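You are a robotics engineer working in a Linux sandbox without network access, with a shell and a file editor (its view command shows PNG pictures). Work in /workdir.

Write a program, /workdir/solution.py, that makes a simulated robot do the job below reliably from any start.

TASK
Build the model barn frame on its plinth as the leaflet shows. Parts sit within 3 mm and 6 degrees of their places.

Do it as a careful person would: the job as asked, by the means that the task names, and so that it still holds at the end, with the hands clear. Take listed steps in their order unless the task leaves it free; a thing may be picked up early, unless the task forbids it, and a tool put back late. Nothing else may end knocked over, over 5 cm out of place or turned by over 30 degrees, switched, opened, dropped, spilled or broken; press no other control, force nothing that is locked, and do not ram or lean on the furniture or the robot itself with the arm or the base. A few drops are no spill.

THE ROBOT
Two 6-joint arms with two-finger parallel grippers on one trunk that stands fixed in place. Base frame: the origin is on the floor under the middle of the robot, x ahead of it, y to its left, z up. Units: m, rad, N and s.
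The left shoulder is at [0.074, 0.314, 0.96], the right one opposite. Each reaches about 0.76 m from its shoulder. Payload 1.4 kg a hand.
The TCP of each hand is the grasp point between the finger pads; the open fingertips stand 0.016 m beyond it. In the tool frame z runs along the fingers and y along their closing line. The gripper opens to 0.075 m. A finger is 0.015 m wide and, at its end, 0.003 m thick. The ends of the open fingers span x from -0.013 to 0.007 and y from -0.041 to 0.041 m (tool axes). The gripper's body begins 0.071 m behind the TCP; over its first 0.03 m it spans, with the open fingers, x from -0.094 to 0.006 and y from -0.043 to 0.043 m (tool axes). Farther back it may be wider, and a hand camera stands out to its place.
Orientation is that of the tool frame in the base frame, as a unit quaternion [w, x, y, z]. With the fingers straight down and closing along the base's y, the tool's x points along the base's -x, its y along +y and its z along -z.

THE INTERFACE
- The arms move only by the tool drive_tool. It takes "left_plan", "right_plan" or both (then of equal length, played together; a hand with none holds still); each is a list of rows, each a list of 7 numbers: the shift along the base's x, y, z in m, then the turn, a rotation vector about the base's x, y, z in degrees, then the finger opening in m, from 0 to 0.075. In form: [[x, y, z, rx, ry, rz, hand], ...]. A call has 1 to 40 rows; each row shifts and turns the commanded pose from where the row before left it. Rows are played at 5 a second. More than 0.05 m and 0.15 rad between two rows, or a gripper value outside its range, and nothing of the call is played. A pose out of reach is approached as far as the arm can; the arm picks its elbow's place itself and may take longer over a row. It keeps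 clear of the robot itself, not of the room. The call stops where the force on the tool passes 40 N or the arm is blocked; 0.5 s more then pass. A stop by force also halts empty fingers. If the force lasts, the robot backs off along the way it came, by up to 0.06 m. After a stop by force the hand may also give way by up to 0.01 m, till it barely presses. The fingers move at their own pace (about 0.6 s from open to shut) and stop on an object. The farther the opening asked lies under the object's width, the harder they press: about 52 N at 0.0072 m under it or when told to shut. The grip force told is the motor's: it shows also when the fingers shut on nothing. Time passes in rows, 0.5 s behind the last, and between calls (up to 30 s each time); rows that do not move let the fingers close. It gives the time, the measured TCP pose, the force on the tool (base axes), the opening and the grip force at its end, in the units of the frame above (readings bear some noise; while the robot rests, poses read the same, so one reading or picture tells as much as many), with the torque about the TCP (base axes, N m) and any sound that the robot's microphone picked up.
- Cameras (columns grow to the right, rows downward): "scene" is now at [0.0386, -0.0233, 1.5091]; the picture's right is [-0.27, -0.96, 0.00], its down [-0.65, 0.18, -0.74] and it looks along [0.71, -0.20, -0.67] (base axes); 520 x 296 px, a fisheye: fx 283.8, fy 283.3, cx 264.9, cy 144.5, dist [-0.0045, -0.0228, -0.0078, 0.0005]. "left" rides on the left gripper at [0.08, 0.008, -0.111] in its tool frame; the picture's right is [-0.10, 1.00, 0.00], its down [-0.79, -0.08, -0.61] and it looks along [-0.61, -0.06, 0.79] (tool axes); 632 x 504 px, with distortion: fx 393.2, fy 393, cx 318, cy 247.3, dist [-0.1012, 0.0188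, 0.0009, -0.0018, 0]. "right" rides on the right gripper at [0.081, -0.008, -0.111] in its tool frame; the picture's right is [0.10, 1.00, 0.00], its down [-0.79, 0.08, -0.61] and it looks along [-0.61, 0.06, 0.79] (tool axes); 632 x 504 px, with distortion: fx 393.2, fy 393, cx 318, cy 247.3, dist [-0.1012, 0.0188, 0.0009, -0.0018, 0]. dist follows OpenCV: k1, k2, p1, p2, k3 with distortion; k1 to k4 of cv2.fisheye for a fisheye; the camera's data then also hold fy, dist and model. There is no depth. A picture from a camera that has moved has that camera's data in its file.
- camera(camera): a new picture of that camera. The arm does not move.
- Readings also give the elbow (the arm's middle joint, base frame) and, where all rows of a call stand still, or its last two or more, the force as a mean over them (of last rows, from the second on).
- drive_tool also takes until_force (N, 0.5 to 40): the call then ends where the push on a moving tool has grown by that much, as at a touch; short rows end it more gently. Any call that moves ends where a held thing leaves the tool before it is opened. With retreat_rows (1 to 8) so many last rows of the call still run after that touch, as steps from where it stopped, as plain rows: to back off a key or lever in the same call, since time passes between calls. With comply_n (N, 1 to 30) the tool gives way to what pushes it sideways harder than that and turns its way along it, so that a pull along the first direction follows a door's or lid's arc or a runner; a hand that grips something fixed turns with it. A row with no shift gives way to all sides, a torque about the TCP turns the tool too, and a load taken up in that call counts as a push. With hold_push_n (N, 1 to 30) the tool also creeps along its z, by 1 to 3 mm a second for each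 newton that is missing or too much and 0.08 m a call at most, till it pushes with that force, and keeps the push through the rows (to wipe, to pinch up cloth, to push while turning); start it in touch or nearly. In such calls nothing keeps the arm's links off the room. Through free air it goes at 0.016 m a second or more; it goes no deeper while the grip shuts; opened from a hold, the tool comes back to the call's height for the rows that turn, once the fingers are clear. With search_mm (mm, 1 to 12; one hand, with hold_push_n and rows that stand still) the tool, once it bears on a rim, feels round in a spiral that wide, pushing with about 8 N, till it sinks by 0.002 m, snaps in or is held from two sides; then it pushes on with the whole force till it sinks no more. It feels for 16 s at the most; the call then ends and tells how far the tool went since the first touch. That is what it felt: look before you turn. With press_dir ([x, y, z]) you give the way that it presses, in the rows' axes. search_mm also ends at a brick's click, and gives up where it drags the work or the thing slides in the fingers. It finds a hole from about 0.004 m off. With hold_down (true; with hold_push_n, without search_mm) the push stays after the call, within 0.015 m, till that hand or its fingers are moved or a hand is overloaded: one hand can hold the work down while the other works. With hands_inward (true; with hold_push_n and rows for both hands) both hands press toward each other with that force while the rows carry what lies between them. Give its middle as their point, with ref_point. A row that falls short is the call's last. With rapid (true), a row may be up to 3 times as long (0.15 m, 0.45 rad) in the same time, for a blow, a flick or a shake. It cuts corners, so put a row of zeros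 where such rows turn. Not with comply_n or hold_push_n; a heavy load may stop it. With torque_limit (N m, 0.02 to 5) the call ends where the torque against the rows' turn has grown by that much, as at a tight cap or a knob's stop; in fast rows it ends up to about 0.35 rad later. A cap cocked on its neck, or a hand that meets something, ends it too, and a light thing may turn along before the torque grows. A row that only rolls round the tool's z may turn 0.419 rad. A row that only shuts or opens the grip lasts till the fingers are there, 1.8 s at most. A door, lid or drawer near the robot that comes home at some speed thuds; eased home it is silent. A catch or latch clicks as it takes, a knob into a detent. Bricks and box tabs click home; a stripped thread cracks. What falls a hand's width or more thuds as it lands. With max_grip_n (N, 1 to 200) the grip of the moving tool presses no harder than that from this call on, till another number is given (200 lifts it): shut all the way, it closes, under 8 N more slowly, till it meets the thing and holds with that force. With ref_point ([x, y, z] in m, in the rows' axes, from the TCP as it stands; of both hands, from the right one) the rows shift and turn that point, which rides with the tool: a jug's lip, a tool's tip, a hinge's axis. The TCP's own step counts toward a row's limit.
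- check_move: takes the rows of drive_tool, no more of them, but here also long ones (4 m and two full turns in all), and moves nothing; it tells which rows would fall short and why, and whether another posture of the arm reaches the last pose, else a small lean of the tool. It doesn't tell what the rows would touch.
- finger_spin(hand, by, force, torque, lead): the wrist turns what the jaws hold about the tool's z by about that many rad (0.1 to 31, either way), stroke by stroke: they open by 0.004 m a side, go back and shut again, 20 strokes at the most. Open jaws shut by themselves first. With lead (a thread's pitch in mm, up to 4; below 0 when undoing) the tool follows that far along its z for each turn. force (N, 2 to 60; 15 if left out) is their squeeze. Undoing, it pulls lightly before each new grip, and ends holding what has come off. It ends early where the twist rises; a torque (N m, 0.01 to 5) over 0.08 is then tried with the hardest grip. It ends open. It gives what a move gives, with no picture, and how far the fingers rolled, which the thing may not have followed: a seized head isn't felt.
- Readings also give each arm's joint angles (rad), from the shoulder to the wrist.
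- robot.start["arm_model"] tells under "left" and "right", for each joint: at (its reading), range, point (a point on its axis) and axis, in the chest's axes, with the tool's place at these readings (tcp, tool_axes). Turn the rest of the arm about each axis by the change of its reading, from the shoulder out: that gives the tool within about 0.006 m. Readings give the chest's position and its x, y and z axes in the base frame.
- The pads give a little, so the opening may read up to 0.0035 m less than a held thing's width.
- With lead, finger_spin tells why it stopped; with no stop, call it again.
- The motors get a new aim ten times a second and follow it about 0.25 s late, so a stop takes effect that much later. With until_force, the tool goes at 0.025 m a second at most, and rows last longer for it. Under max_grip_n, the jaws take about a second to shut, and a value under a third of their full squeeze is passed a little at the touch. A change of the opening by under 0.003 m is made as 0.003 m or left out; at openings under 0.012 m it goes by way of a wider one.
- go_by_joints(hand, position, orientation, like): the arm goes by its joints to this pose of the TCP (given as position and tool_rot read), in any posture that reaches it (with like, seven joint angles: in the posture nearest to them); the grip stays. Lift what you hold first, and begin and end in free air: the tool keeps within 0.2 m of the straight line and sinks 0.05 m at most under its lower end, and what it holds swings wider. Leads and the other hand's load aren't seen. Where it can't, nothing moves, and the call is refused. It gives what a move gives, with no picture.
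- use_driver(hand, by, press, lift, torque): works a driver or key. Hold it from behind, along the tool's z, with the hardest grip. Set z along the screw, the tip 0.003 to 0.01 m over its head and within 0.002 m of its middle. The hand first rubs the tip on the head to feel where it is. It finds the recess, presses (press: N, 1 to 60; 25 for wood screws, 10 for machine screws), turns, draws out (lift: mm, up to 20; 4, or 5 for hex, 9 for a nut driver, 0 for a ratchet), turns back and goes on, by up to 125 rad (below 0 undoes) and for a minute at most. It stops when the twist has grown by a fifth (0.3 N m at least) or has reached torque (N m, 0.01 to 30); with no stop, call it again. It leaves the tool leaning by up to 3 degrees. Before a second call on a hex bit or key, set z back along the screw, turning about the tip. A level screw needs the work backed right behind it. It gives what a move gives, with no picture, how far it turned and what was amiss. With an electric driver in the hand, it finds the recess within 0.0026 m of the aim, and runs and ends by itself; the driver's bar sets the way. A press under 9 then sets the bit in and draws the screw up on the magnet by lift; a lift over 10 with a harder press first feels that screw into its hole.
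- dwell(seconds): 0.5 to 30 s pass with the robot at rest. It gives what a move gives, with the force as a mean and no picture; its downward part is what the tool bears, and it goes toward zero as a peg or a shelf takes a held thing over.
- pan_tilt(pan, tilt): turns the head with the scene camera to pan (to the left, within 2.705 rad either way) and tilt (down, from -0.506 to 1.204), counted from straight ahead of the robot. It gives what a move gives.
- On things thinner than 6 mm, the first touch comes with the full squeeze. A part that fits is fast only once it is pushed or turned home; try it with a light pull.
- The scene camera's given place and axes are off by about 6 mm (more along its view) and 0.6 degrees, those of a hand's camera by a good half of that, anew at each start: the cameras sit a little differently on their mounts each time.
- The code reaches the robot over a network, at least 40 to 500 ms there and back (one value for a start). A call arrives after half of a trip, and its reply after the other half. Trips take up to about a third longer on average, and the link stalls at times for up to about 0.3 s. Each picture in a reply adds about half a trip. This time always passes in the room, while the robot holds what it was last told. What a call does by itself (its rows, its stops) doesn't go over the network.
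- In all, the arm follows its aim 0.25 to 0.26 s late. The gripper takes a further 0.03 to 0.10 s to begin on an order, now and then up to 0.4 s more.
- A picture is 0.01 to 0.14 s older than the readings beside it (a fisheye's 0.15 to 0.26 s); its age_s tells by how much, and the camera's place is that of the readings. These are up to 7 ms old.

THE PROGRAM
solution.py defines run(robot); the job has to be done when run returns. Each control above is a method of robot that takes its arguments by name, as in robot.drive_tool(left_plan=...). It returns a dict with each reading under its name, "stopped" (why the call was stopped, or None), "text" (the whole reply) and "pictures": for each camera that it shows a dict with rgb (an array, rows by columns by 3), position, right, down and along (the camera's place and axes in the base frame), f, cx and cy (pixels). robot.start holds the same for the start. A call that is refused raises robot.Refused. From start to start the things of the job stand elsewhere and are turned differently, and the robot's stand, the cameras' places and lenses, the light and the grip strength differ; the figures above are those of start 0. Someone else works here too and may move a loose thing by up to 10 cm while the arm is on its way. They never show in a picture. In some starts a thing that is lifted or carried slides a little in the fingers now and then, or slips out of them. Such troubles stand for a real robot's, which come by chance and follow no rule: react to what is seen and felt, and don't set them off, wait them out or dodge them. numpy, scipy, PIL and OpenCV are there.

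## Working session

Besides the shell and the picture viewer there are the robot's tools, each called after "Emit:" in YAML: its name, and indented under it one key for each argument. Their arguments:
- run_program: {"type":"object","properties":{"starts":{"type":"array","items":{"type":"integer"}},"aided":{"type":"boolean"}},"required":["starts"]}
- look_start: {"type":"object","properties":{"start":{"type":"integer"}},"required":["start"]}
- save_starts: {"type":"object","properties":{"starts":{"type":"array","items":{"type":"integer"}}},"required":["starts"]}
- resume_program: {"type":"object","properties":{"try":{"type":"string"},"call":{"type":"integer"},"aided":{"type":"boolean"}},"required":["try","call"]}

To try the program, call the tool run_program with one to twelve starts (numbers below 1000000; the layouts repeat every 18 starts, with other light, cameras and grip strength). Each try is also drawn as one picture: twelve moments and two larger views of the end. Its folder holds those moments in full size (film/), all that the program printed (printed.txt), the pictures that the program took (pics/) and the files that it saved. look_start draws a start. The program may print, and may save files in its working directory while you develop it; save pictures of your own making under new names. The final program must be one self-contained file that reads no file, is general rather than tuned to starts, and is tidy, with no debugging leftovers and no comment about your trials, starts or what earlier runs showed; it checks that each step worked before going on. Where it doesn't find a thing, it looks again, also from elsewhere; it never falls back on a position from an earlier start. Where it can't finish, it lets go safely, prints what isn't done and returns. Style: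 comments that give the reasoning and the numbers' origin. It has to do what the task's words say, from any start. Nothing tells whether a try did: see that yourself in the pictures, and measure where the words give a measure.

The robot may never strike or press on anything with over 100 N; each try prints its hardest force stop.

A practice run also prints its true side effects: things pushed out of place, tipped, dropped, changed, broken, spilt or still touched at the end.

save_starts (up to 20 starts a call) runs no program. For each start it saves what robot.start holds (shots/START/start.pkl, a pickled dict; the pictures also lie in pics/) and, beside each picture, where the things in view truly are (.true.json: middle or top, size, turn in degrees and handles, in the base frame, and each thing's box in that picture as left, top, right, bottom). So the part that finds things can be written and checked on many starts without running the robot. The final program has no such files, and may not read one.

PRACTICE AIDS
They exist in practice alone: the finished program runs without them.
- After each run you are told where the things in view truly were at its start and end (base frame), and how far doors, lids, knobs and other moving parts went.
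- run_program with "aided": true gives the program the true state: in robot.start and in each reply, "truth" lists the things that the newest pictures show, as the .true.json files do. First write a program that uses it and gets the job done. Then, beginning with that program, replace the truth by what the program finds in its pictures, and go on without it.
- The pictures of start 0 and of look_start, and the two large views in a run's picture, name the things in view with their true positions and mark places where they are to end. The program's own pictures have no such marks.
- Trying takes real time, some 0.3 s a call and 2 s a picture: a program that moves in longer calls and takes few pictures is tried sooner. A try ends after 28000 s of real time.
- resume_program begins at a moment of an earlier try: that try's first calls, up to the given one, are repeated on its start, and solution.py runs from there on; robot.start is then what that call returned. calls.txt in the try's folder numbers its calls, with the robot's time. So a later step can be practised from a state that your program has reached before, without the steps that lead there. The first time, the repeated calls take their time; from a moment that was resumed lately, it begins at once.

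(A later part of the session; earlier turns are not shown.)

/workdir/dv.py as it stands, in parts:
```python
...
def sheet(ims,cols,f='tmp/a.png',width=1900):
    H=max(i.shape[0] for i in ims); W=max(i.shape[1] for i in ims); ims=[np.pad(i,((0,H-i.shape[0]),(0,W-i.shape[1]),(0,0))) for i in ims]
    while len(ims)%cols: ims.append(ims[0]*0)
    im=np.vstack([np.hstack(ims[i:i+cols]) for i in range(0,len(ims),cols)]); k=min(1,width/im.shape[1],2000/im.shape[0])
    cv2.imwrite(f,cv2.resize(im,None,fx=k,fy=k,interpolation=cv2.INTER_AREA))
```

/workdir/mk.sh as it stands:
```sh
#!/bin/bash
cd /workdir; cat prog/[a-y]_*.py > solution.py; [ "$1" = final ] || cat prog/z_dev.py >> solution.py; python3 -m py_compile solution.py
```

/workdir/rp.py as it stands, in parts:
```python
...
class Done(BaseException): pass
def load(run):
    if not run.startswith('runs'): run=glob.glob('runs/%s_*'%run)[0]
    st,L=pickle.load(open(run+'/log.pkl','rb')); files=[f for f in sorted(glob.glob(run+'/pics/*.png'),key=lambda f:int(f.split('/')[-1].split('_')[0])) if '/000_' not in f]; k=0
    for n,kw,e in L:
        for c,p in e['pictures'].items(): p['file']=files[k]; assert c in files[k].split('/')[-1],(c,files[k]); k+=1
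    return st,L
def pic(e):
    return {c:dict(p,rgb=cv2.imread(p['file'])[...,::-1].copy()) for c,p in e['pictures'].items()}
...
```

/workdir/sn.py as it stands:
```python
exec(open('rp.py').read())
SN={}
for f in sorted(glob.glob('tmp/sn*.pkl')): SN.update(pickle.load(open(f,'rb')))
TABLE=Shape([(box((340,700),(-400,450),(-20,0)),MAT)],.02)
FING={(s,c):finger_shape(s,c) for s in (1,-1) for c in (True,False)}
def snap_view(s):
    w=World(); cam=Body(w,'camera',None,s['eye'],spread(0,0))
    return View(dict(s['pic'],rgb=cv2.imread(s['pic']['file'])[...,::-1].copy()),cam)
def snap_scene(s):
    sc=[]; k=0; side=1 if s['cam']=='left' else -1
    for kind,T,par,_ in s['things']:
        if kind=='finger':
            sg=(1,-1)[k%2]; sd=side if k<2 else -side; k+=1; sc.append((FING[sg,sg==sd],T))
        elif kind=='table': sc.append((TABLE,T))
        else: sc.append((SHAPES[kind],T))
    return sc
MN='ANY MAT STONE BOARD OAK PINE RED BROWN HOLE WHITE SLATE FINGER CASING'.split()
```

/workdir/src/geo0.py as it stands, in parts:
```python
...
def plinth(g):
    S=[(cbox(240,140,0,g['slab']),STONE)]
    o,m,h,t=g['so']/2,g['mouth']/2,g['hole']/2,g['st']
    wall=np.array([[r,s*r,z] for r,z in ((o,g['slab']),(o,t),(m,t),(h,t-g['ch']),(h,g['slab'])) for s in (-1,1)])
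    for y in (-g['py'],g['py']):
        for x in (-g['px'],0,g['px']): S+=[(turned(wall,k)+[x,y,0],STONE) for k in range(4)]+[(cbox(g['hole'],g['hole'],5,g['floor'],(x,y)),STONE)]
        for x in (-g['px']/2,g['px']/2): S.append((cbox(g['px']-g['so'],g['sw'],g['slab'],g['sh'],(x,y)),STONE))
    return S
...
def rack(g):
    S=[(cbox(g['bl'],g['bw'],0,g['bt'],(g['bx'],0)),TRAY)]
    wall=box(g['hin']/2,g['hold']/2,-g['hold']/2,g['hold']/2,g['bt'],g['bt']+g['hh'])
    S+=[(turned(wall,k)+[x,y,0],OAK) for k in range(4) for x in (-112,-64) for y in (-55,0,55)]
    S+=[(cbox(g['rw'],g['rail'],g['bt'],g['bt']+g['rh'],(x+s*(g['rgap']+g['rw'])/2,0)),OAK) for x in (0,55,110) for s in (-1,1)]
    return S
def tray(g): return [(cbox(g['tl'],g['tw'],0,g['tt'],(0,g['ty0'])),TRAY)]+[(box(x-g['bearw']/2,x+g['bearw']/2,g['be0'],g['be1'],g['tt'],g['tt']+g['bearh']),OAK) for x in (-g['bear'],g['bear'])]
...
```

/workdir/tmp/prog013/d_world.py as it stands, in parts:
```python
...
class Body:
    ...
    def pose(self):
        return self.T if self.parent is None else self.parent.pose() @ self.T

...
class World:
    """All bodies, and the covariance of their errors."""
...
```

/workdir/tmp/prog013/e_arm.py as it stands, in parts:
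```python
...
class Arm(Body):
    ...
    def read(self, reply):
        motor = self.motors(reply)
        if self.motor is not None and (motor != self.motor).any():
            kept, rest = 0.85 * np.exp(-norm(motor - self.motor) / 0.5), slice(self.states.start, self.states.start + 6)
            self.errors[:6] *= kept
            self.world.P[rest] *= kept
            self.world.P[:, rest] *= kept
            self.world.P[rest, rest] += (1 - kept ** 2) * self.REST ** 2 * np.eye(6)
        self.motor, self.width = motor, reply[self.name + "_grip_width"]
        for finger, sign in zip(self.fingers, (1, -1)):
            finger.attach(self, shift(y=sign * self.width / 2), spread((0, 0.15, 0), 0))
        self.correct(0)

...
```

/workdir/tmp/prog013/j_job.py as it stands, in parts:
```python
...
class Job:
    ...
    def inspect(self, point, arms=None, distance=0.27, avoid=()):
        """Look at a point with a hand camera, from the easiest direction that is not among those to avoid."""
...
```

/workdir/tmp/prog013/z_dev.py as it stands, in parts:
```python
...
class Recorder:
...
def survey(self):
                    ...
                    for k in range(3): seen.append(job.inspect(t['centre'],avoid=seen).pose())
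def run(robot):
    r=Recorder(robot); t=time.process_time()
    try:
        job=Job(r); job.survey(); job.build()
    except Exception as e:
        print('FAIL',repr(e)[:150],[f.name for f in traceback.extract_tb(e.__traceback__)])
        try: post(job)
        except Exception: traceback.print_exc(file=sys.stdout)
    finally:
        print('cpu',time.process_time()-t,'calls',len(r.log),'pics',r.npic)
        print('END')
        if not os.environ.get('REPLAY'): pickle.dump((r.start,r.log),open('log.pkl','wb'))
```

View /workdir/tmp/a.png

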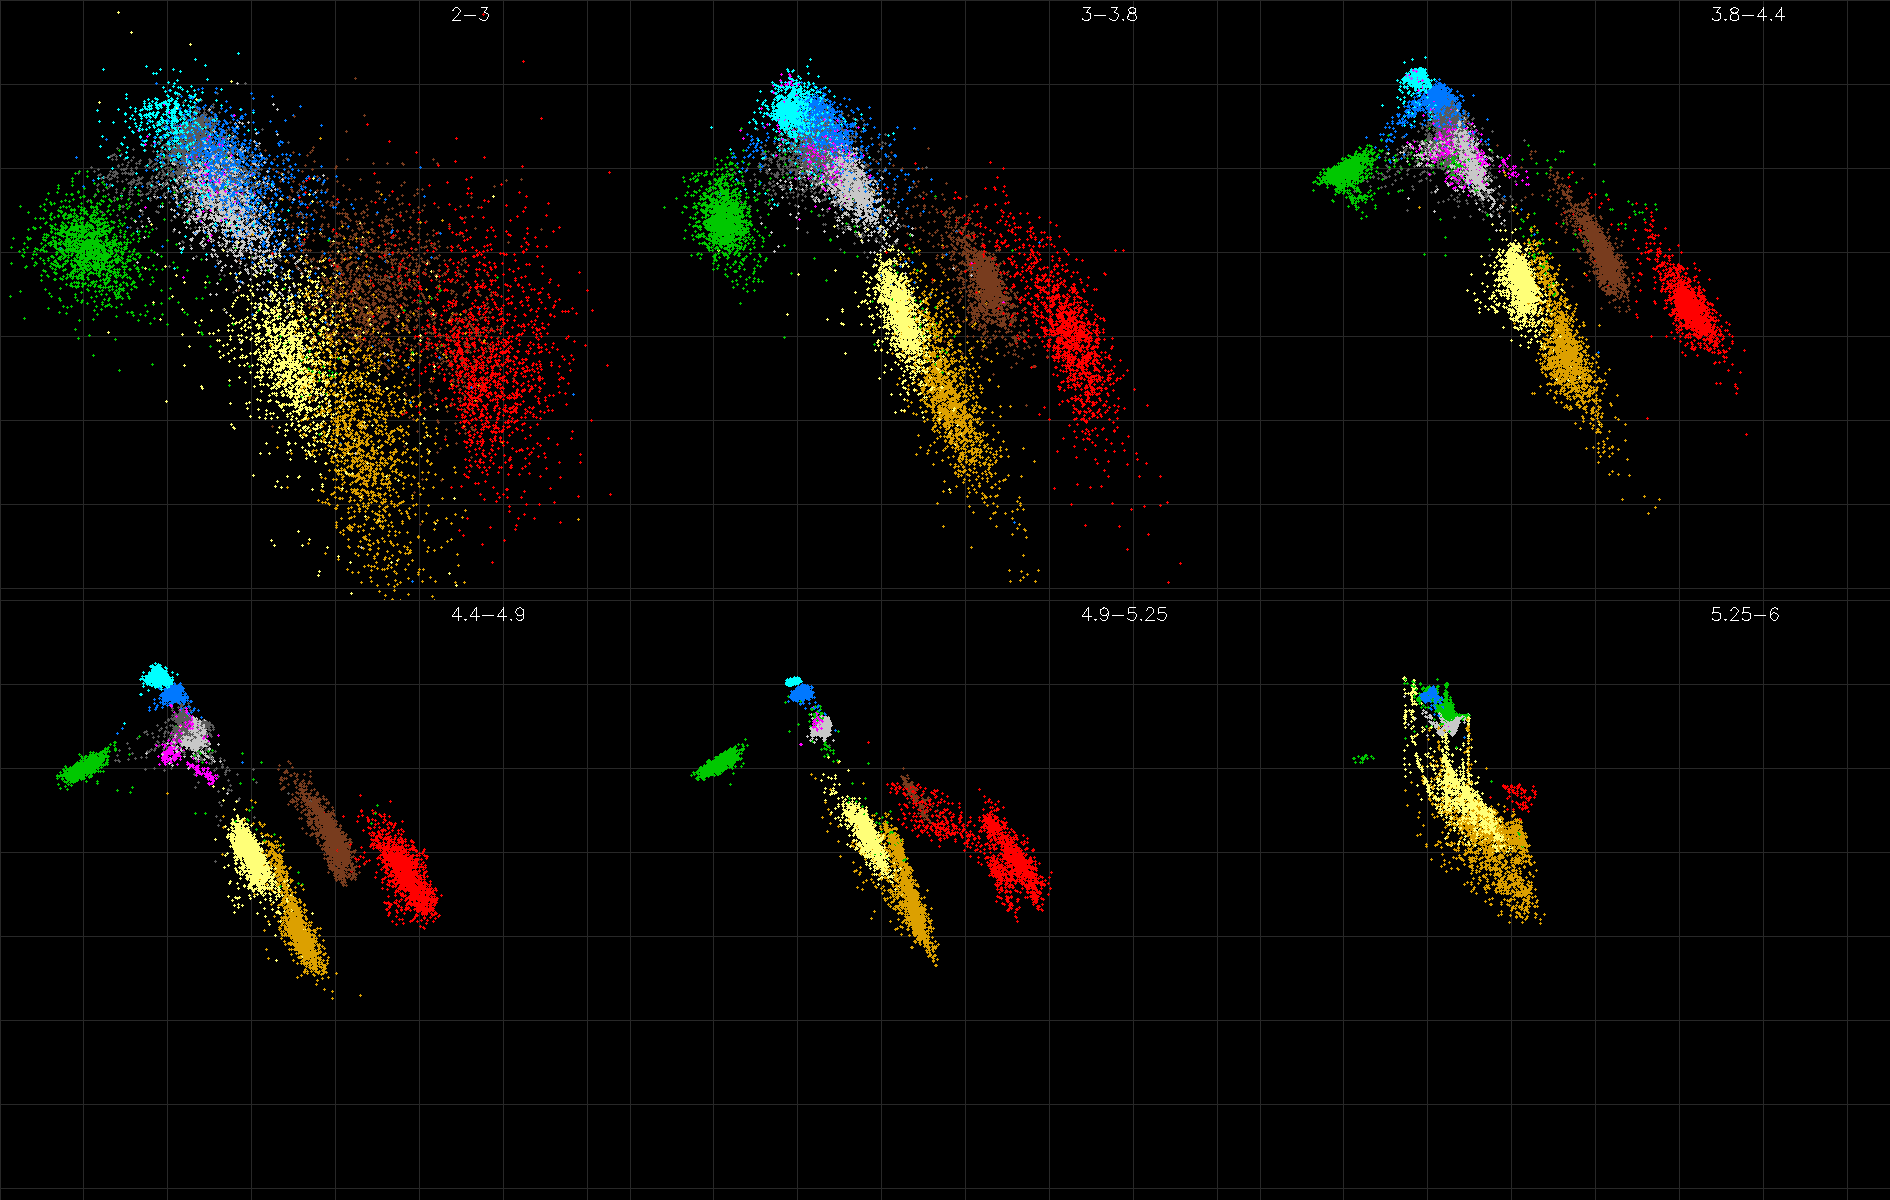

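```bash
cd /workdir; grep -n -A22 "plan purlin" runs/013_start1/printed.txt | cut -c1-170 | head -70;  grep -A10 "plan purlin" runs/013_start9/printed.txt | cut -c1-170 | head -30
```

```text
123:plan purlin right 11.6 pitch 30.0 heading 81.0
124-299 r reach d[-0.3 -0.9  0.9] err[-2.6 -0.3 56.5][ 0.4  0.8 -0.1] purlin:130/0.84 low 
125-302 r reach d[ 0.  -0.4  0.4] err[-2.2 -0.6 16.6][ 0.   0.3 -0.3] purlin:146/0.76 low 
126-305 r reach d[-0.6 -0.3 -0.2] err[ 0.7 -0.  17.3][-0.2 -0.1 -0.2] purlin:143/0.73 low 
127-307 r reach d[-0.3 -0.2  0.1] err[-1.  -0.7  0.4][0.1 0.2 0.2] purlin:150/0.75 low 
128-310 r pick  d[-0.  -0.1  0.2] slip[-0.1 -0.6  0.2][-1.1 -0.4 -0.7] purlin:100/0.21 low purl:100/0.21
129-BADFIT 312 r put   d[ 0.6 -1.4 -0.1] err[-0.1  1.9 43.1][-0.1 -0.3  0.5] slip[-0.  -0.  -0.1][-0.   0.   0.1] purlin:102/0.33 low purl:102/0.33
130-BADFIT 315 r put   d[-0.2  0.2  0.8] err[-0.1  0.1 17.2][ 0.1 -0.2  0.3] slip[ 0. -0.  0.][-0.  -0.1  0. ] purlin:100/0.34 low purl:100/0.34
131-BADFIT 317 r put   d[-0.9 -1.9 -0.1] err[ 0.5  0.6 11.4][ 2.4 -1.   0.8] slip[ 0.1 -0.1  0.7][-0.2 -1.  -0.2] purlin:100/0.33 low rack:249/0.38 purl:100/0.33
132-BADFIT 321 r put   d[ 1.3 -0.1  0.9] err[ 0.3  1.4 16.8][ 0.1 -0.1  0.3] slip[ 0. -0.  0.][ 0.  0. -0.] purlin:102/0.32 low purl:102/0.32
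133-BADFIT 324 r put   d[-0.1  0.1 -0.1] err[-0.  -0.6 16.9][ 0.1  0.1 -0.2] slip[ 0. -0.  0.][ 0. -0. -0.] purlin:101/0.30 low purl:101/0.30
134-BADFIT 326 r put   d[ 0.  -1.5  0.9] err[ 1.1  0.9 10.8][ 2.9 -1.3  0.3] slip[ 0.3 -0.1  1. ][ 0.2 -1.6 -0.4] purlin:100/0.33 low trus:244/0.40 purl:100/0.33
135-BADFIT 330 r put   d[ 0.1 -0.1 -0.1] err[ 0.3 -0.5 16.3][ 0.3 -0.4  0.5] slip[ 0.1 -0.   0.2][ 0.2 -0.4 -0.1] purlin:98/0.34 low purl:98/0.34
136-BADFIT 333 r put   d[ 0.1 -0.   0.3] err[-0.3 -0.1 16.2][ 0.3 -0.1 -0. ] slip[ 0.  -0.   0.1][ 0.  -0.1 -0. ] purlin:97/0.34 low purl:97/0.34
137-BADFIT 335 r put   d[ 0.2 -1.8  0.1] err[ 1.1  1.  10.1][ 3.3 -1.1  0.1] slip[ 0.2 -0.   1.3][-0.2 -1.8  0. ] purlin:104/0.37 low plin:78/0.43 trus:258/0.43 purl:104/
138-BADFIT 339 r put   d[0.3 0.1 0.5] err[ 0.4 -0.5 15.4][-0.2 -0.5  0.2] slip[ 0.2 -0.1  0. ][ 0.2  0.3 -0.1] purlin:100/0.35 low purl:100/0.35
139-BADFIT 341 r put   d[ 0.3 -1.9  0.1] err[ 1.   0.1 10.1][ 2.2 -0.8  0. ] slip[0.2 0.  0.9][-0.2 -1.2  0.1] purlin:104/0.39 low plin:81/0.45 trus:261/0.38 purl:104/0.3
140-FAIL Setback('the purlin does not go home') ['run', 'build', 'put']
141-cpu 44.88473699 calls 342 pics 127
142-END
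plan purlin right 10.7 pitch 10.0 heading 90.0
306 r reach d[ 0.5 -0.3  1.2] err[-1.7  0.5 57.9][-0.   0.5  0.1] purlin:149/0.87 low 
309 r reach d[ 0.4 -0.5  0.3] err[-1.6  0.2 19. ][ 0.2  0.2 -0. ] purlin:158/0.89 low 
312 r reach d[-0.   0.2  0.5] err[ 0.7 -0.2 19.7][0.2 0.  0.1] purlin:155/0.85 low 
314 r reach d[-0.   0.1 -0.1] err[ 0.  -1.3  0.2][-0.1  0.1  0.1] purlin:160/0.83 low 
317 r pick  d[-0.1 -1.  -0.4] slip[0.1 0.1 0.6][ 0.4 -0.3  0.1] purlin:104/0.86 low 
319 r put   d[ 0.4 -0.6 -0.6] err[-1.9  1.9 40.4][-0.3  0.5  0.2] slip[-0.  -0.   0.1][-0.  -0.1 -0. ] purlin:103/0.77 low 
322 r put   d[-0.2  0.7 -0.3] err[-0.9  0.4 14.6][ 0.  -0.2 -0.1] slip[ 0.  -0.   0.1][ 0.  -0.1 -0. ] purlin:103/0.78 low 
325 r put   d[ 0.1  0.4 -0.1] err[ 1.3  0.3 14.1][-0.1 -0.   0.1] slip[-0.  -0.   0.1][ 0. -0. -0.] purlin:104/0.86 low 
328 r put   d[0.1 0.2 0.1] err[ 0.3  1.5 14.3][ 0.1 -0.  -0.1] slip[-0. -0.  0.][ 0. -0. -0.] purlin:104/0.85 low 
331 r put   d[-0.  -0.  -0.3] err[-0.5 -1.2 15.4][-0.3  0.4  0.1] slip[-0.  -0.   0.1][ 0. -0. -0.] purlin:103/0.77 low 
--
plan purlin right 10.5 pitch 10.0 heading 90.0
338 r reach d[-0.1  1.3  0.3] err[ 0.5 -1.1 61.1][-0.  -0.5 -0.1] purlin:146/0.88 low 
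341 r reach d[-0.2 -0.7  0.4] err[-0.6  0.7 19. ][0.2 0.1 0.2] purlin:157/0.84 low 
343 r reach d[0.6 0.3 0.2] err[ 0.3 -0.7 -0.3][0.1 0.1 0.2] purlin:159/0.84 low 
346 r pick  d[-1.   0.7 -0.6] slip[-0.1  0.3  0.4][ 0.5 -0.5  0.4] purlin:103/0.89 low 
BADFIT 348 r put   d[ 0.9 -0.4 -0.1] err[ 0.   2.2 46.7][-0.1  0.1  0.4] slip[ 0. -0. -0.][-0.  0. -0.] purlin:101/0.27 low purl:101/0.27
BADFIT 351 r put   d[-0.7  0.6  0.4] err[-1.3 -0.  14.9][-0.2 -0.3  0. ] slip[ 0. -0. -0.][-0.  0. -0.] purlin:93/0.28 low purl:93/0.28
BADFIT 354 r put   d[0.1 0.6 0.6] err[ 0.3  0.  14.9][ 0.3 -0.1  0.1] slip[ 0. -0. -0.][-0.  0. -0.] purlin:102/0.28 low purl:102/0.28
356 r put   d[-0.3 -0.6 -0.7] err[-0.1  0.2 -0.5][0.3 0.8 0.2] slip[ 0.  -0.1  0.5][-0.4 -0.3 -0.2] purlin:103/0.78 low 
359 r put   d[ 0.7  0.4 -0.1] SET[-0.4 -0.1 -0.1][ 0.1 -0.   0.3] purlin:146/0.75 low 
plan ridge right 10.8 pitch 20.0 heading 90.0
```

```bash
cd /workdir; cat > pv.py <<'E'
# pv.py run n1 n2 ... : raw pictures of calls
exec(open('rp.py').read())
st,L=load(sys.argv[1]); ims=[]
for n in map(int,sys.argv[2:]):
    e=L[n-1][2]; c=list(e['pictures'])[0]; im=pic(e)[c]['rgb'][...,::-1]
    im=((im/255.)**.7*255).astype(np.uint8)
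    if c!='scene': im=im[::-1,::-1]
    im=im.copy(); cv2.putText(im,'%d %s w%.1f'%(n,c,e.get(c+'_grip_width',0)*1e3),(5,20),0,.6,(255,0,255),2); ims.append(im)
sheet(ims,3)
E
python3 pv.py runs/013_start1 307 310 317; cp tmp/a.png tmp/b.png; python3 pv.py runs/013_start9 346 348 356; python3 -c "
import cv2,numpy as np
cv2.imwrite('tmp/a.png',np.vstack([cv2.imread('tmp/b.png'),cv2.imread('tmp/a.png')]))"
```

```text
(no output)
```

View /workdir/tmp/a.png

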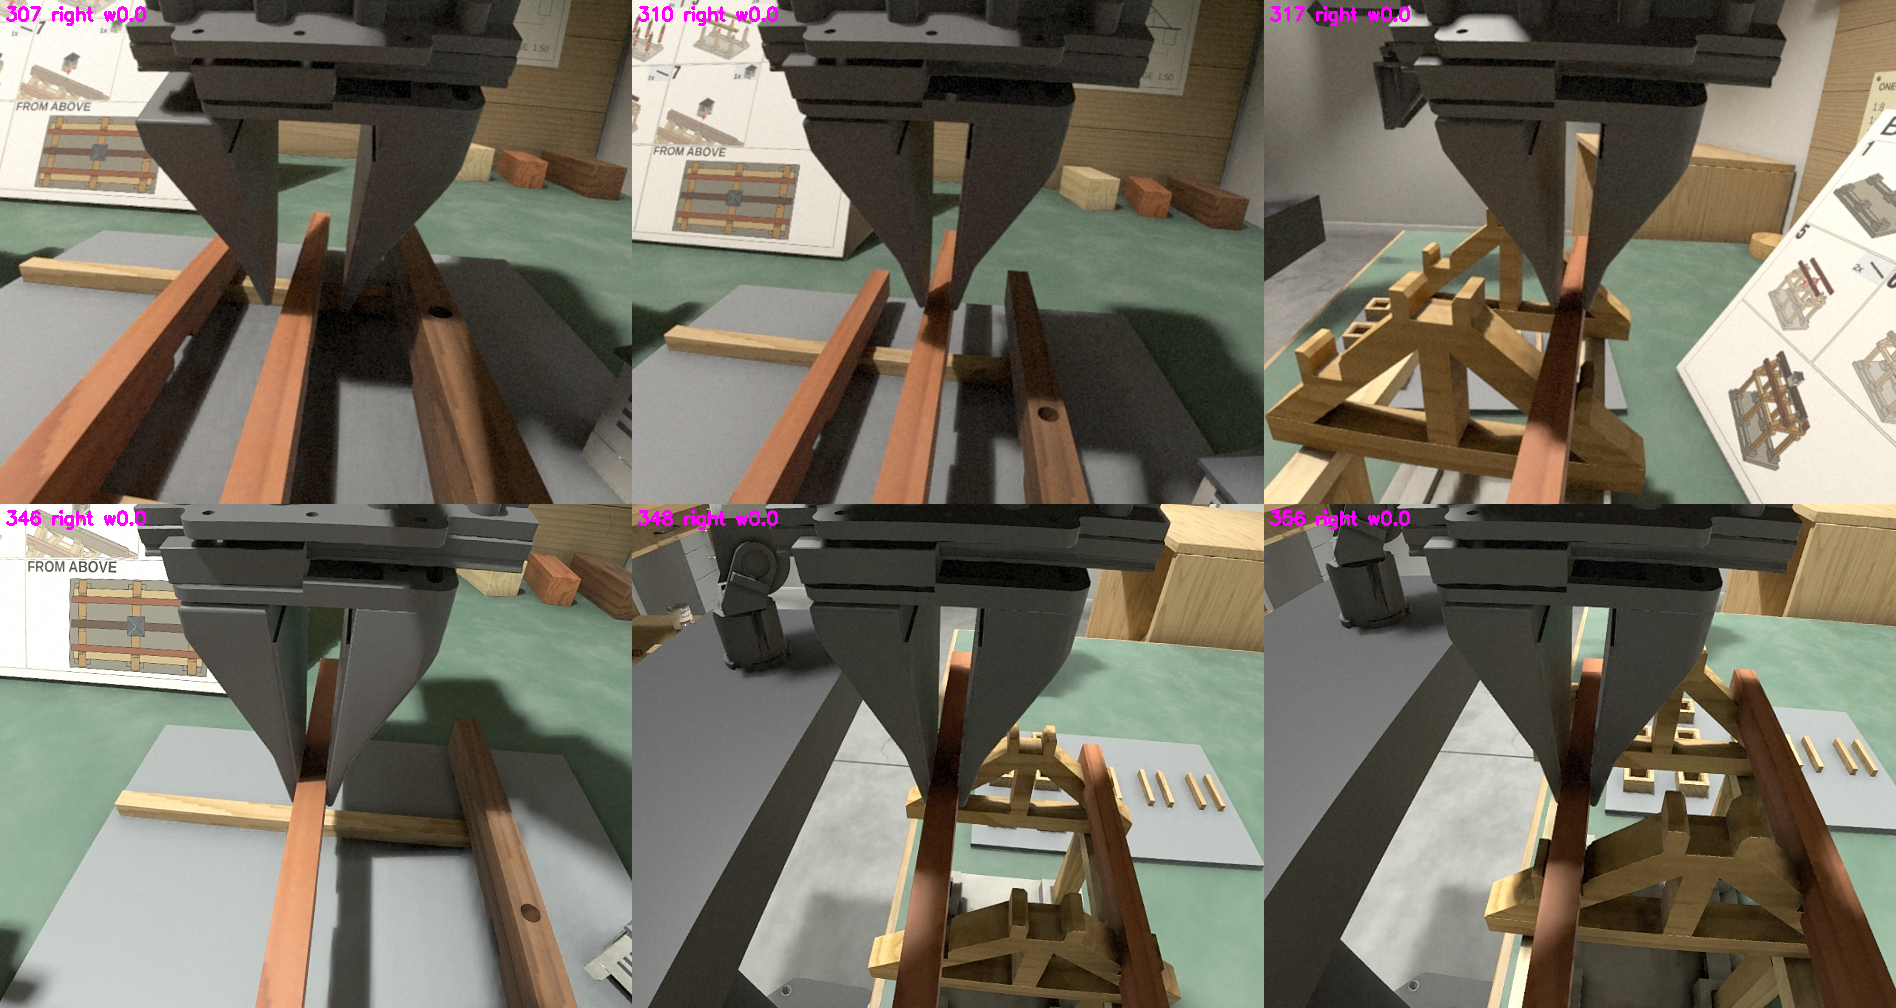

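```bash
cd /workdir
cp prog/z_dev.py tmp/z_dev013.py
python3 - <<'E'
s=open('prog/z_dev.py').read()
i=s.index('def run(robot):')
s=s[:i]+'''
SNAPS=[]
_obs=World.observe
def observe(self,view,bodies,scenery):
    res=_obs(self,view,bodies,scenery); r=REC[0]; e=r.log[-1][2]; c=list(e['pictures'])[0]
    SNAPS.append(dict(n=len(r.log),cam=c,eye=view.camera.pose(),things=[(b.kind,b.pose(),b.parent.kind if b.parent else None,res.get(b,(0,0))) for b in [*bodies,*scenery]]))
    return res
World.observe=observe
REC=[]
import io,contextlib
def run(robot):
    r=Recorder(robot); REC.append(r); t=time.process_time(); out=io.StringIO()
    try:
      with contextlib.redirect_stdout(out):
        job=Job(r); job.survey()
        lan=[t for t in r.truth if t['name']=='roof lantern'][0]
        job.things=[b for b in job.things if b.kind!='lantern']
        job.inspect(job.rack.pose()[:3,3]); job.inspect(job.plinth.pose()[:3,3]); job.inspect(job.tray.pose()[:3,3])
        seen=[]
        for k in range(2): seen.append(job.inspect(lan['centre'],avoid=seen).pose())
    except Exception as e:
        print('FAIL',repr(e)[:150],[f.name for f in traceback.extract_tb(e.__traceback__)])
    finally:
        open('log.txt','w').write(out.getvalue())
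        if not os.environ.get('REPLAY'): pickle.dump((r.start,r.log,SNAPS),open('log.pkl','wb'))
'''
open('prog/z_dev.py','w').write(s)
E
./mk.sh; python3 - <<'E'
import json,glob
for s in (0,1,5):
    f=glob.glob('/workdir/shots/%d/pics/*scene.true.json'%s)[0]
    d=json.load(open(f))
    for t in (d if isinstance(d,list) else d['things']):
        if 'leaf' in t['name'] or 'lantern' in t['name']: print(t)
E
```

```text
{'name': 'roof lantern', 'centre': [0.404, -0.279, 0.772], 'size': [0.03, 0.03, 0.049], 'yaw': 14.0, 'tilt': 0, 'foot_top_z': [0.748, 0.797], 'box': [307, 224, 323, 241]}
{'name': 'roof lantern', 'centre': [0.383, -0.393, 0.772], 'size': [0.03, 0.03, 0.049], 'yaw': -163.0, 'tilt': 0, 'foot_top_z': [0.748, 0.797], 'box': [396, 232, 413, 249]}
{'name': 'roof lantern', 'centre': [0.372, -0.436, 0.754], 'size': [0.03, 0.03, 0.049], 'yaw': 149.0, 'tilt': 87, 'foot_top_z': [0.738, 0.771], 'box': [393, 108, 410, 124]}
```

Emit:
run_program:
  starts: [2,5,6,7,8,11,12,13,15]
  aided: true

```text
start 2: the program ran to its end; ended at 44 s after 16 calls; force stops 0; side effects: none; picture: runs/014_start2/film.png
truly, at the start (base frame, m): barn plinth middle [0.612, 0.113, 0.755], turned -84.0 degrees; barn post middle [0.445, 0.422, 0.805], turned -91.0 degrees; barn post middle [0.444, 0.367, 0.805], turned -91.0 degrees; barn post middle [0.443, 0.312, 0.805], turned -91.0 degrees; barn post middle [0.493, 0.421, 0.805], turned -91.0 degrees; barn post middle [0.492, 0.366, 0.805], turned -91.0 degrees; barn post middle [0.491, 0.311, 0.805], turned -91.0 degrees; wall plate middle [0.53, -0.066, 0.762], turned -3.0 degrees; wall plate middle [0.527, -0.11, 0.762], turned -3.0 degrees; roof truss middle [0.556, 0.365, 0.782], turned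 -91.0 degrees; roof truss middle [0.611, 0.363, 0.782], turned -91.0 degrees; roof truss middle [0.666, 0.362, 0.782], turned -91.0 degrees; roof purlin middle [0.496, -0.137, 0.765], turned -3.0 degrees; roof purlin middle [0.522, -0.191, 0.765], turned -3.0 degrees; ridge beam middle [0.52, -0.232, 0.768], turned -3.0 degrees; roof lantern middle [0.552, -0.341, 0.754], turned -5.0 degrees
truly, at the end (base frame, m): barn plinth middle [0.612, 0.113, 0.755], turned -84.0 degrees; barn post middle [0.445, 0.422, 0.805], turned -91.0 degrees; barn post middle [0.444, 0.367, 0.805], turned -91.0 degrees; barn post middle [0.443, 0.312, 0.805], turned -91.0 degrees; barn post middle [0.493, 0.421, 0.805], turned -91.0 degrees; barn post middle [0.492, 0.366, 0.805], turned -91.0 degrees; barn post middle [0.491, 0.311, 0.805], turned -91.0 degrees; wall plate middle [0.53, -0.066, 0.762], turned -3.0 degrees; wall plate middle [0.527, -0.11, 0.762], turned -3.0 degrees; roof truss middle [0.556, 0.365, 0.782], turned -91.0 degrees; roof truss middle [0.611, 0.363, 0.782], turned -91.0 degrees; roof truss middle [0.666, 0.362, 0.782], turned -91.0 degrees; roof purlin middle [0.496, -0.137, 0.765], turned -3.0 degrees; roof purlin middle [0.522, -0.191, 0.765], turned -3.0 degrees; ridge beam middle [0.52, -0.232, 0.768], turned -3.0 degrees; roof lantern middle [0.552, -0.341, 0.754], turned -5.0 degrees

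start 5: the program ran to its end; ended at 47 s after 15 calls; force stops 0; side effects: none; picture: runs/014_start5/film.png
truly, at the start (base frame, m): barn plinth middle [0.508, 0.025, 0.755], turned 147.0 degrees; barn post middle [0.378, 0.315, 0.805], turned -90.0 degrees; barn post middle [0.378, 0.26, 0.805], turned -90.0 degrees; barn post middle [0.378, 0.205, 0.805], turned -90.0 degrees; barn post middle [0.426, 0.315, 0.805], turned -90.0 degrees; barn post middle [0.426, 0.26, 0.805], turned -90.0 degrees; barn post middle [0.426, 0.205, 0.805], turned -90.0 degrees; wall plate middle [0.49, -0.164, 0.762], turned 0.0 degrees; wall plate middle [0.49, -0.208, 0.762], turned 0.0 degrees; roof truss middle [0.49, 0.26, 0.782], turned -90.0 degrees; roof truss middle [0.545, 0.26, 0.782], turned -90.0 degrees; roof truss middle [0.6, 0.26, 0.782], turned -90.0 degrees; roof purlin middle [0.49, -0.25, 0.765], turned 0.0 degrees; roof purlin middle [0.49, -0.29, 0.765], turned 0.0 degrees; ridge beam middle [0.49, -0.331, 0.768], turned 0.0 degrees; roof lantern middle [0.372, -0.436, 0.754], turned 149.0 degrees
truly, at the end (base frame, m): barn plinth middle [0.508, 0.025, 0.755], turned 147.0 degrees; barn post middle [0.378, 0.315, 0.805], turned -90.0 degrees; barn post middle [0.378, 0.26, 0.805], turned -90.0 degrees; barn post middle [0.378, 0.205, 0.805], turned -90.0 degrees; barn post middle [0.426, 0.315, 0.805], turned -90.0 degrees; barn post middle [0.426, 0.26, 0.805], turned -90.0 degrees; barn post middle [0.426, 0.205, 0.805], turned -90.0 degrees; wall plate middle [0.49, -0.164, 0.762], turned 0.0 degrees; wall plate middle [0.49, -0.208, 0.762], turned 0.0 degrees; roof truss middle [0.49, 0.26, 0.782], turned -90.0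 degrees; roof truss middle [0.545, 0.26, 0.782], turned -90.0 degrees; roof truss middle [0.6, 0.26, 0.782], turned -90.0 degrees; roof purlin middle [0.49, -0.25, 0.765], turned 0.0 degrees; roof purlin middle [0.49, -0.29, 0.765], turned 0.0 degrees; ridge beam middle [0.49, -0.331, 0.768], turned 0.0 degrees; roof lantern middle [0.372, -0.436, 0.754], turned 149.0 degrees

start 6: the program ran to its end; ended at 30 s after 14 calls; force stops 0; side effects: none; picture: runs/014_start6/film.png
truly, at the start (base frame, m): barn plinth middle [0.573, -0.042, 0.755], turned -92.0 degrees; barn post middle [0.428, 0.265, 0.805], turned -90.0 degrees; barn post middle [0.428, 0.21, 0.805], turned -90.0 degrees; barn post middle [0.428, 0.155, 0.805], turned -90.0 degrees; barn post middle [0.476, 0.265, 0.805], turned -90.0 degrees; barn post middle [0.476, 0.21, 0.805], turned -90.0 degrees; barn post middle [0.476, 0.155, 0.805], turned -90.0 degrees; wall plate middle [0.54, -0.214, 0.762], turned 0.0 degrees; wall plate middle [0.54, -0.258, 0.762], turned 0.0 degrees; roof truss middle [0.54, 0.21, 0.782], turned -90.0 degrees; roof truss middle [0.595, 0.21, 0.782], turned -90.0 degrees; roof truss middle [0.65, 0.21, 0.782], turned -90.0 degrees; roof purlin middle [0.54, -0.3, 0.765], turned 0.0 degrees; roof purlin middle [0.54, -0.34, 0.765], turned 0.0 degrees; ridge beam middle [0.54, -0.381, 0.768], turned 0.0 degrees; roof lantern middle [0.509, -0.49, 0.754], turned 163.0 degrees
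truly, at the end (base frame, m): barn plinth middle [0.573, -0.042, 0.755], turned -92.0 degrees; barn post middle [0.428, 0.265, 0.805], turned -90.0 degrees; barn post middle [0.428, 0.21, 0.805], turned -90.0 degrees; barn post middle [0.428, 0.155, 0.805], turned -90.0 degrees; barn post middle [0.476, 0.265, 0.805], turned -90.0 degrees; barn post middle [0.476, 0.21, 0.805], turned -90.0 degrees; barn post middle [0.476, 0.155, 0.805], turned -90.0 degrees; wall plate middle [0.54, -0.214, 0.762], turned 0.0 degrees; wall plate middle [0.54, -0.258, 0.762], turned 0.0 degrees; roof truss middle [0.54, 0.21, 0.782], turned -90.0 degrees; roof truss middle [0.595, 0.21, 0.782], turned -90.0 degrees; roof truss middle [0.65, 0.21, 0.782], turned -90.0 degrees; roof purlin middle [0.54, -0.3, 0.765], turned 0.0 degrees; roof purlin middle [0.54, -0.34, 0.765], turned 0.0 degrees; ridge beam middle [0.54, -0.381, 0.768], turned 0.0 degrees; roof lantern middle [0.509, -0.49, 0.754], turned 163.0 degrees

start 7: the program ran to its end; ended at 31 s after 14 calls; force stops 0; side effects: none; picture: runs/014_start7/film.png
truly, at the start (base frame, m): barn plinth middle [0.61, 0.012, 0.755], turned -89.0 degrees; barn post middle [0.437, 0.32, 0.805], turned -94.0 degrees; barn post middle [0.433, 0.265, 0.805], turned -94.0 degrees; barn post middle [0.428, 0.211, 0.805], turned -94.0 degrees; barn post middle [0.485, 0.317, 0.805], turned -94.0 degrees; barn post middle [0.481, 0.262, 0.805], turned -94.0 degrees; barn post middle [0.476, 0.207, 0.805], turned -94.0 degrees; wall plate middle [0.547, -0.167, 0.762], turned 1.0 degrees; wall plate middle [0.548, -0.211, 0.762], turned 1.0 degrees; roof truss middle [0.544, 0.257, 0.782], turned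 -94.0 degrees; roof truss middle [0.599, 0.252, 0.782], turned -94.0 degrees; roof truss middle [0.654, 0.248, 0.782], turned -94.0 degrees; roof purlin middle [0.548, -0.253, 0.765], turned 1.0 degrees; roof purlin middle [0.549, -0.293, 0.765], turned 1.0 degrees; ridge beam middle [0.549, -0.334, 0.768], turned 1.0 degrees; roof lantern middle [0.475, -0.438, 0.754], turned 1.0 degrees
truly, at the end (base frame, m): barn plinth middle [0.61, 0.012, 0.755], turned -89.0 degrees; barn post middle [0.437, 0.32, 0.805], turned -94.0 degrees; barn post middle [0.433, 0.265, 0.805], turned -94.0 degrees; barn post middle [0.428, 0.211, 0.805], turned -94.0 degrees; barn post middle [0.485, 0.317, 0.805], turned -94.0 degrees; barn post middle [0.481, 0.262, 0.805], turned -94.0 degrees; barn post middle [0.476, 0.207, 0.805], turned -94.0 degrees; wall plate middle [0.547, -0.167, 0.762], turned 1.0 degrees; wall plate middle [0.548, -0.211, 0.762], turned 1.0 degrees; roof truss middle [0.544, 0.257, 0.782], turned -94.0 degrees; roof truss middle [0.599, 0.252, 0.782], turned -94.0 degrees; roof truss middle [0.654, 0.248, 0.782], turned -94.0 degrees; roof purlin middle [0.548, -0.253, 0.765], turned 1.0 degrees; roof purlin middle [0.549, -0.293, 0.765], turned 1.0 degrees; ridge beam middle [0.549, -0.334, 0.768], turned 1.0 degrees; roof lantern middle [0.475, -0.438, 0.754], turned 1.0 degrees

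start 8: the program ran to its end; ended at 42 s after 15 calls; force stops 0; side effects: none; picture: runs/014_start8/film.png
truly, at the start (base frame, m): barn plinth middle [0.474, 0.108, 0.755], turned -81.0 degrees; barn post middle [0.328, 0.407, 0.805], turned -85.0 degrees; barn post middle [0.333, 0.353, 0.805], turned -85.0 degrees; barn post middle [0.337, 0.298, 0.805], turned -85.0 degrees; barn post middle [0.376, 0.412, 0.805], turned -85.0 degrees; barn post middle [0.381, 0.357, 0.805], turned -85.0 degrees; barn post middle [0.385, 0.302, 0.805], turned -85.0 degrees; wall plate middle [0.41, -0.068, 0.762], turned 4.0 degrees; wall plate middle [0.412, -0.112, 0.762], turned 4.0 degrees; roof truss middle [0.444, 0.362, 0.782], turned -85.0 degrees; roof truss middle [0.499, 0.367, 0.782], turned -85.0 degrees; roof truss middle [0.554, 0.372, 0.782], turned -85.0 degrees; roof purlin middle [0.415, -0.154, 0.765], turned 4.0 degrees; roof purlin middle [0.417, -0.194, 0.765], turned 4.0 degrees; ridge beam middle [0.472, -0.258, 0.763], turned -18.0 degrees; roof lantern middle [0.333, -0.292, 0.772], turned -86.0 degrees
truly, at the end (base frame, m): barn plinth middle [0.474, 0.108, 0.755], turned -81.0 degrees; barn post middle [0.328, 0.407, 0.805], turned -85.0 degrees; barn post middle [0.333, 0.353, 0.805], turned -85.0 degrees; barn post middle [0.337, 0.298, 0.805], turned -85.0 degrees; barn post middle [0.376, 0.412, 0.805], turned -85.0 degrees; barn post middle [0.381, 0.357, 0.805], turned -85.0 degrees; barn post middle [0.385, 0.302, 0.805], turned -85.0 degrees; wall plate middle [0.41, -0.068, 0.762], turned 4.0 degrees; wall plate middle [0.412, -0.112, 0.762], turned 4.0 degrees; roof truss middle [0.444, 0.362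, 0.782], turned -85.0 degrees; roof truss middle [0.499, 0.367, 0.782], turned -85.0 degrees; roof truss middle [0.554, 0.372, 0.782], turned -85.0 degrees; roof purlin middle [0.415, -0.154, 0.765], turned 4.0 degrees; roof purlin middle [0.417, -0.194, 0.765], turned 4.0 degrees; ridge beam middle [0.472, -0.258, 0.763], turned -18.0 degrees; roof lantern middle [0.333, -0.292, 0.772], turned -86.0 degrees

start 11: the program ran to its end; ended at 51 s after 15 calls; force stops 0; side effects: none; picture: runs/014_start11/film.png
truly, at the start (base frame, m): barn plinth middle [0.487, 0.061, 0.755], turned -83.0 degrees; barn post middle [0.328, 0.365, 0.805], turned -90.0 degrees; barn post middle [0.328, 0.31, 0.805], turned -90.0 degrees; barn post middle [0.328, 0.255, 0.805], turned -90.0 degrees; barn post middle [0.376, 0.365, 0.805], turned -90.0 degrees; barn post middle [0.376, 0.31, 0.805], turned -90.0 degrees; barn post middle [0.376, 0.255, 0.805], turned -90.0 degrees; wall plate middle [0.44, -0.114, 0.762], turned 0.0 degrees; wall plate middle [0.44, -0.158, 0.762], turned 0.0 degrees; roof truss middle [0.44, 0.31, 0.782], turned -90.0 degrees; roof truss middle [0.495, 0.31, 0.782], turned -90.0 degrees; roof truss middle [0.55, 0.31, 0.782], turned -90.0 degrees; roof purlin middle [0.44, -0.2, 0.765], turned 0.0 degrees; roof purlin middle [0.44, -0.24, 0.765], turned 0.0 degrees; ridge beam middle [0.489, -0.312, 0.759], turned 22.0 degrees; roof lantern middle [0.306, -0.389, 0.754], turned 76.0 degrees
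truly, at the end (base frame, m): barn plinth middle [0.487, 0.061, 0.755], turned -83.0 degrees; barn post middle [0.328, 0.365, 0.805], turned -90.0 degrees; barn post middle [0.328, 0.31, 0.805], turned -90.0 degrees; barn post middle [0.328, 0.255, 0.805], turned -90.0 degrees; barn post middle [0.376, 0.365, 0.805], turned -90.0 degrees; barn post middle [0.376, 0.31, 0.805], turned -90.0 degrees; barn post middle [0.376, 0.255, 0.805], turned -90.0 degrees; wall plate middle [0.44, -0.114, 0.762], turned 0.0 degrees; wall plate middle [0.44, -0.158, 0.762], turned 0.0 degrees; roof truss middle [0.44, 0.31, 0.782], turned -90.0 degrees; roof truss middle [0.495, 0.31, 0.782], turned -90.0 degrees; roof truss middle [0.55, 0.31, 0.782], turned -90.0 degrees; roof purlin middle [0.44, -0.2, 0.765], turned 0.0 degrees; roof purlin middle [0.44, -0.24, 0.765], turned 0.0 degrees; ridge beam middle [0.489, -0.312, 0.759], turned 22.0 degrees; roof lantern middle [0.306, -0.389, 0.754], turned 76.0 degrees

start 12: the program ran to its end; ended at 42 s after 15 calls; force stops 0; side effects: none; picture: runs/014_start12/film.png
truly, at the start (base frame, m): barn plinth middle [0.515, 0.014, 0.755], turned -94.0 degrees; barn post middle [0.385, 0.317, 0.805], turned -87.0 degrees; barn post middle [0.388, 0.263, 0.805], turned -87.0 degrees; barn post middle [0.39, 0.208, 0.805], turned -87.0 degrees; barn post middle [0.433, 0.32, 0.805], turned -87.0 degrees; barn post middle [0.435, 0.265, 0.805], turned -87.0 degrees; barn post middle [0.438, 0.21, 0.805], turned -87.0 degrees; wall plate middle [0.484, -0.166, 0.762], turned -3.0 degrees; wall plate middle [0.481, -0.21, 0.762], turned -3.0 degrees; roof truss middle [0.499, 0.268, 0.782], turned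 -87.0 degrees; roof truss middle [0.554, 0.271, 0.782], turned -87.0 degrees; roof truss middle [0.609, 0.274, 0.782], turned -87.0 degrees; roof purlin middle [0.478, -0.252, 0.765], turned -3.0 degrees; roof purlin middle [0.476, -0.292, 0.765], turned -3.0 degrees; ridge beam middle [0.474, -0.333, 0.768], turned -3.0 degrees; roof lantern middle [0.471, -0.437, 0.754], turned 32.0 degrees
truly, at the end (base frame, m): barn plinth middle [0.515, 0.014, 0.755], turned -94.0 degrees; barn post middle [0.385, 0.317, 0.805], turned -87.0 degrees; barn post middle [0.388, 0.263, 0.805], turned -87.0 degrees; barn post middle [0.39, 0.208, 0.805], turned -87.0 degrees; barn post middle [0.433, 0.32, 0.805], turned -87.0 degrees; barn post middle [0.435, 0.265, 0.805], turned -87.0 degrees; barn post middle [0.438, 0.21, 0.805], turned -87.0 degrees; wall plate middle [0.484, -0.166, 0.762], turned -3.0 degrees; wall plate middle [0.481, -0.21, 0.762], turned -3.0 degrees; roof truss middle [0.499, 0.268, 0.782], turned -87.0 degrees; roof truss middle [0.554, 0.271, 0.782], turned -87.0 degrees; roof truss middle [0.609, 0.274, 0.782], turned -87.0 degrees; roof purlin middle [0.478, -0.252, 0.765], turned -3.0 degrees; roof purlin middle [0.476, -0.292, 0.765], turned -3.0 degrees; ridge beam middle [0.474, -0.333, 0.768], turned -3.0 degrees; roof lantern middle [0.471, -0.437, 0.754], turned 32.0 degrees

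start 13: the program ran to its end; ended at 43 s after 15 calls; force stops 0; side effects: none; picture: runs/014_start13/film.png
truly, at the start (base frame, m): barn plinth middle [0.471, 0.072, 0.755], turned -91.0 degrees; barn post middle [0.343, 0.36, 0.805], turned -91.0 degrees; barn post middle [0.342, 0.305, 0.805], turned -91.0 degrees; barn post middle [0.341, 0.25, 0.805], turned -91.0 degrees; barn post middle [0.391, 0.359, 0.805], turned -91.0 degrees; barn post middle [0.39, 0.304, 0.805], turned -91.0 degrees; barn post middle [0.389, 0.249, 0.805], turned -91.0 degrees; wall plate middle [0.44, -0.114, 0.762], turned 0.0 degrees; wall plate middle [0.44, -0.158, 0.762], turned 0.0 degrees; roof truss middle [0.454, 0.303, 0.782], turned -91.0 degrees; roof truss middle [0.509, 0.302, 0.782], turned -91.0 degrees; roof truss middle [0.564, 0.301, 0.782], turned -91.0 degrees; roof purlin middle [0.44, -0.2, 0.765], turned 0.0 degrees; roof purlin middle [0.44, -0.24, 0.765], turned 0.0 degrees; ridge beam middle [0.44, -0.281, 0.768], turned 0.0 degrees; roof lantern middle [0.262, -0.359, 0.754], turned 113.0 degrees
truly, at the end (base frame, m): barn plinth middle [0.471, 0.072, 0.755], turned -91.0 degrees; barn post middle [0.343, 0.36, 0.805], turned -91.0 degrees; barn post middle [0.342, 0.305, 0.805], turned -91.0 degrees; barn post middle [0.341, 0.25, 0.805], turned -91.0 degrees; barn post middle [0.391, 0.359, 0.805], turned -91.0 degrees; barn post middle [0.39, 0.304, 0.805], turned -91.0 degrees; barn post middle [0.389, 0.249, 0.805], turned -91.0 degrees; wall plate middle [0.44, -0.114, 0.762], turned 0.0 degrees; wall plate middle [0.44, -0.158, 0.762], turned 0.0 degrees; roof truss middle [0.454, 0.303, 0.782], turned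 -91.0 degrees; roof truss middle [0.509, 0.302, 0.782], turned -91.0 degrees; roof truss middle [0.564, 0.301, 0.782], turned -91.0 degrees; roof purlin middle [0.44, -0.2, 0.765], turned 0.0 degrees; roof purlin middle [0.44, -0.24, 0.765], turned 0.0 degrees; ridge beam middle [0.44, -0.281, 0.768], turned 0.0 degrees; roof lantern middle [0.262, -0.359, 0.754], turned 113.0 degrees

start 15: the program ran to its end; ended at 41 s after 15 calls; force stops 0; side effects: none; picture: runs/014_start15/film.png
truly, at the start (base frame, m): barn plinth middle [0.508, 0.06, 0.755], turned 172.0 degrees; barn post middle [0.39, 0.365, 0.805], turned -94.0 degrees; barn post middle [0.386, 0.31, 0.805], turned -94.0 degrees; barn post middle [0.381, 0.256, 0.805], turned -94.0 degrees; barn post middle [0.438, 0.362, 0.805], turned -94.0 degrees; barn post middle [0.433, 0.307, 0.805], turned -94.0 degrees; barn post middle [0.429, 0.252, 0.805], turned -94.0 degrees; wall plate middle [0.478, -0.115, 0.762], turned 5.0 degrees; wall plate middle [0.482, -0.158, 0.762], turned 5.0 degrees; roof truss middle [0.497, 0.302, 0.782], turned -94.0 degrees; roof truss middle [0.552, 0.298, 0.782], turned -94.0 degrees; roof truss middle [0.607, 0.294, 0.782], turned -94.0 degrees; roof purlin middle [0.477, -0.19, 0.765], turned -177.0 degrees; roof purlin middle [0.49, -0.24, 0.765], turned 5.0 degrees; ridge beam middle [0.494, -0.281, 0.768], turned 5.0 degrees; roof lantern middle [0.419, -0.388, 0.754], turned 14.0 degrees
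truly, at the end (base frame, m): barn plinth middle [0.508, 0.06, 0.755], turned 172.0 degrees; barn post middle [0.39, 0.365, 0.805], turned -94.0 degrees; barn post middle [0.386, 0.31, 0.805], turned -94.0 degrees; barn post middle [0.381, 0.256, 0.805], turned -94.0 degrees; barn post middle [0.438, 0.362, 0.805], turned -94.0 degrees; barn post middle [0.433, 0.307, 0.805], turned -94.0 degrees; barn post middle [0.429, 0.252, 0.805], turned -94.0 degrees; wall plate middle [0.478, -0.115, 0.762], turned 5.0 degrees; wall plate middle [0.482, -0.158, 0.762], turned 5.0 degrees; roof truss middle [0.497, 0.302, 0.782], turned -94.0 degrees; roof truss middle [0.552, 0.298, 0.782], turned -94.0 degrees; roof truss middle [0.607, 0.294, 0.782], turned -94.0 degrees; roof purlin middle [0.477, -0.19, 0.765], turned -177.0 degrees; roof purlin middle [0.49, -0.24, 0.765], turned 5.0 degrees; ridge beam middle [0.494, -0.281, 0.768], turned 5.0 degrees; roof lantern middle [0.419, -0.388, 0.754], turned 14.0 degrees
```

```bash
cd /workdir; python3 - <<'E'
s=open('rp.py').read()
s=s.replace("st,L=pickle.load(open(run+'/log.pkl','rb'));","st,L,*S=pickle.load(open(run+'/log.pkl','rb'));")
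s=s.replace("    return st,L\n","    for s in (S[0] if S else []): s['pic']=L[s['n']-1][2]['pictures'][s['cam']]\n    SNAP[run]=S[0] if S else None\n    return st,L\n")
s=s.replace("def load(run):","SNAP={}\ndef load(run):")
open('rp.py','w').write(s)
E
cat > v1.py <<'E'
exec(open('rp.py').read())
ims=[]
for n in (2,8,11,15):
    st,L=load('runs/014_start%d'%n); P=[(c,p) for _,_,e in L for c,p in pic(e).items()]
    for k in (0,3,4,5):
        c,p=P[k]; im=p['rgb'][...,::-1]
        im=im[::-1,::-1] if c!='scene' else cv2.resize(im[40:250,130:440],None,fx=2,fy=2,interpolation=cv2.INTER_CUBIC)
        ims.append(im.copy())
sheet(ims,4)
E
python3 v1.py
```

```text
(no output)
```

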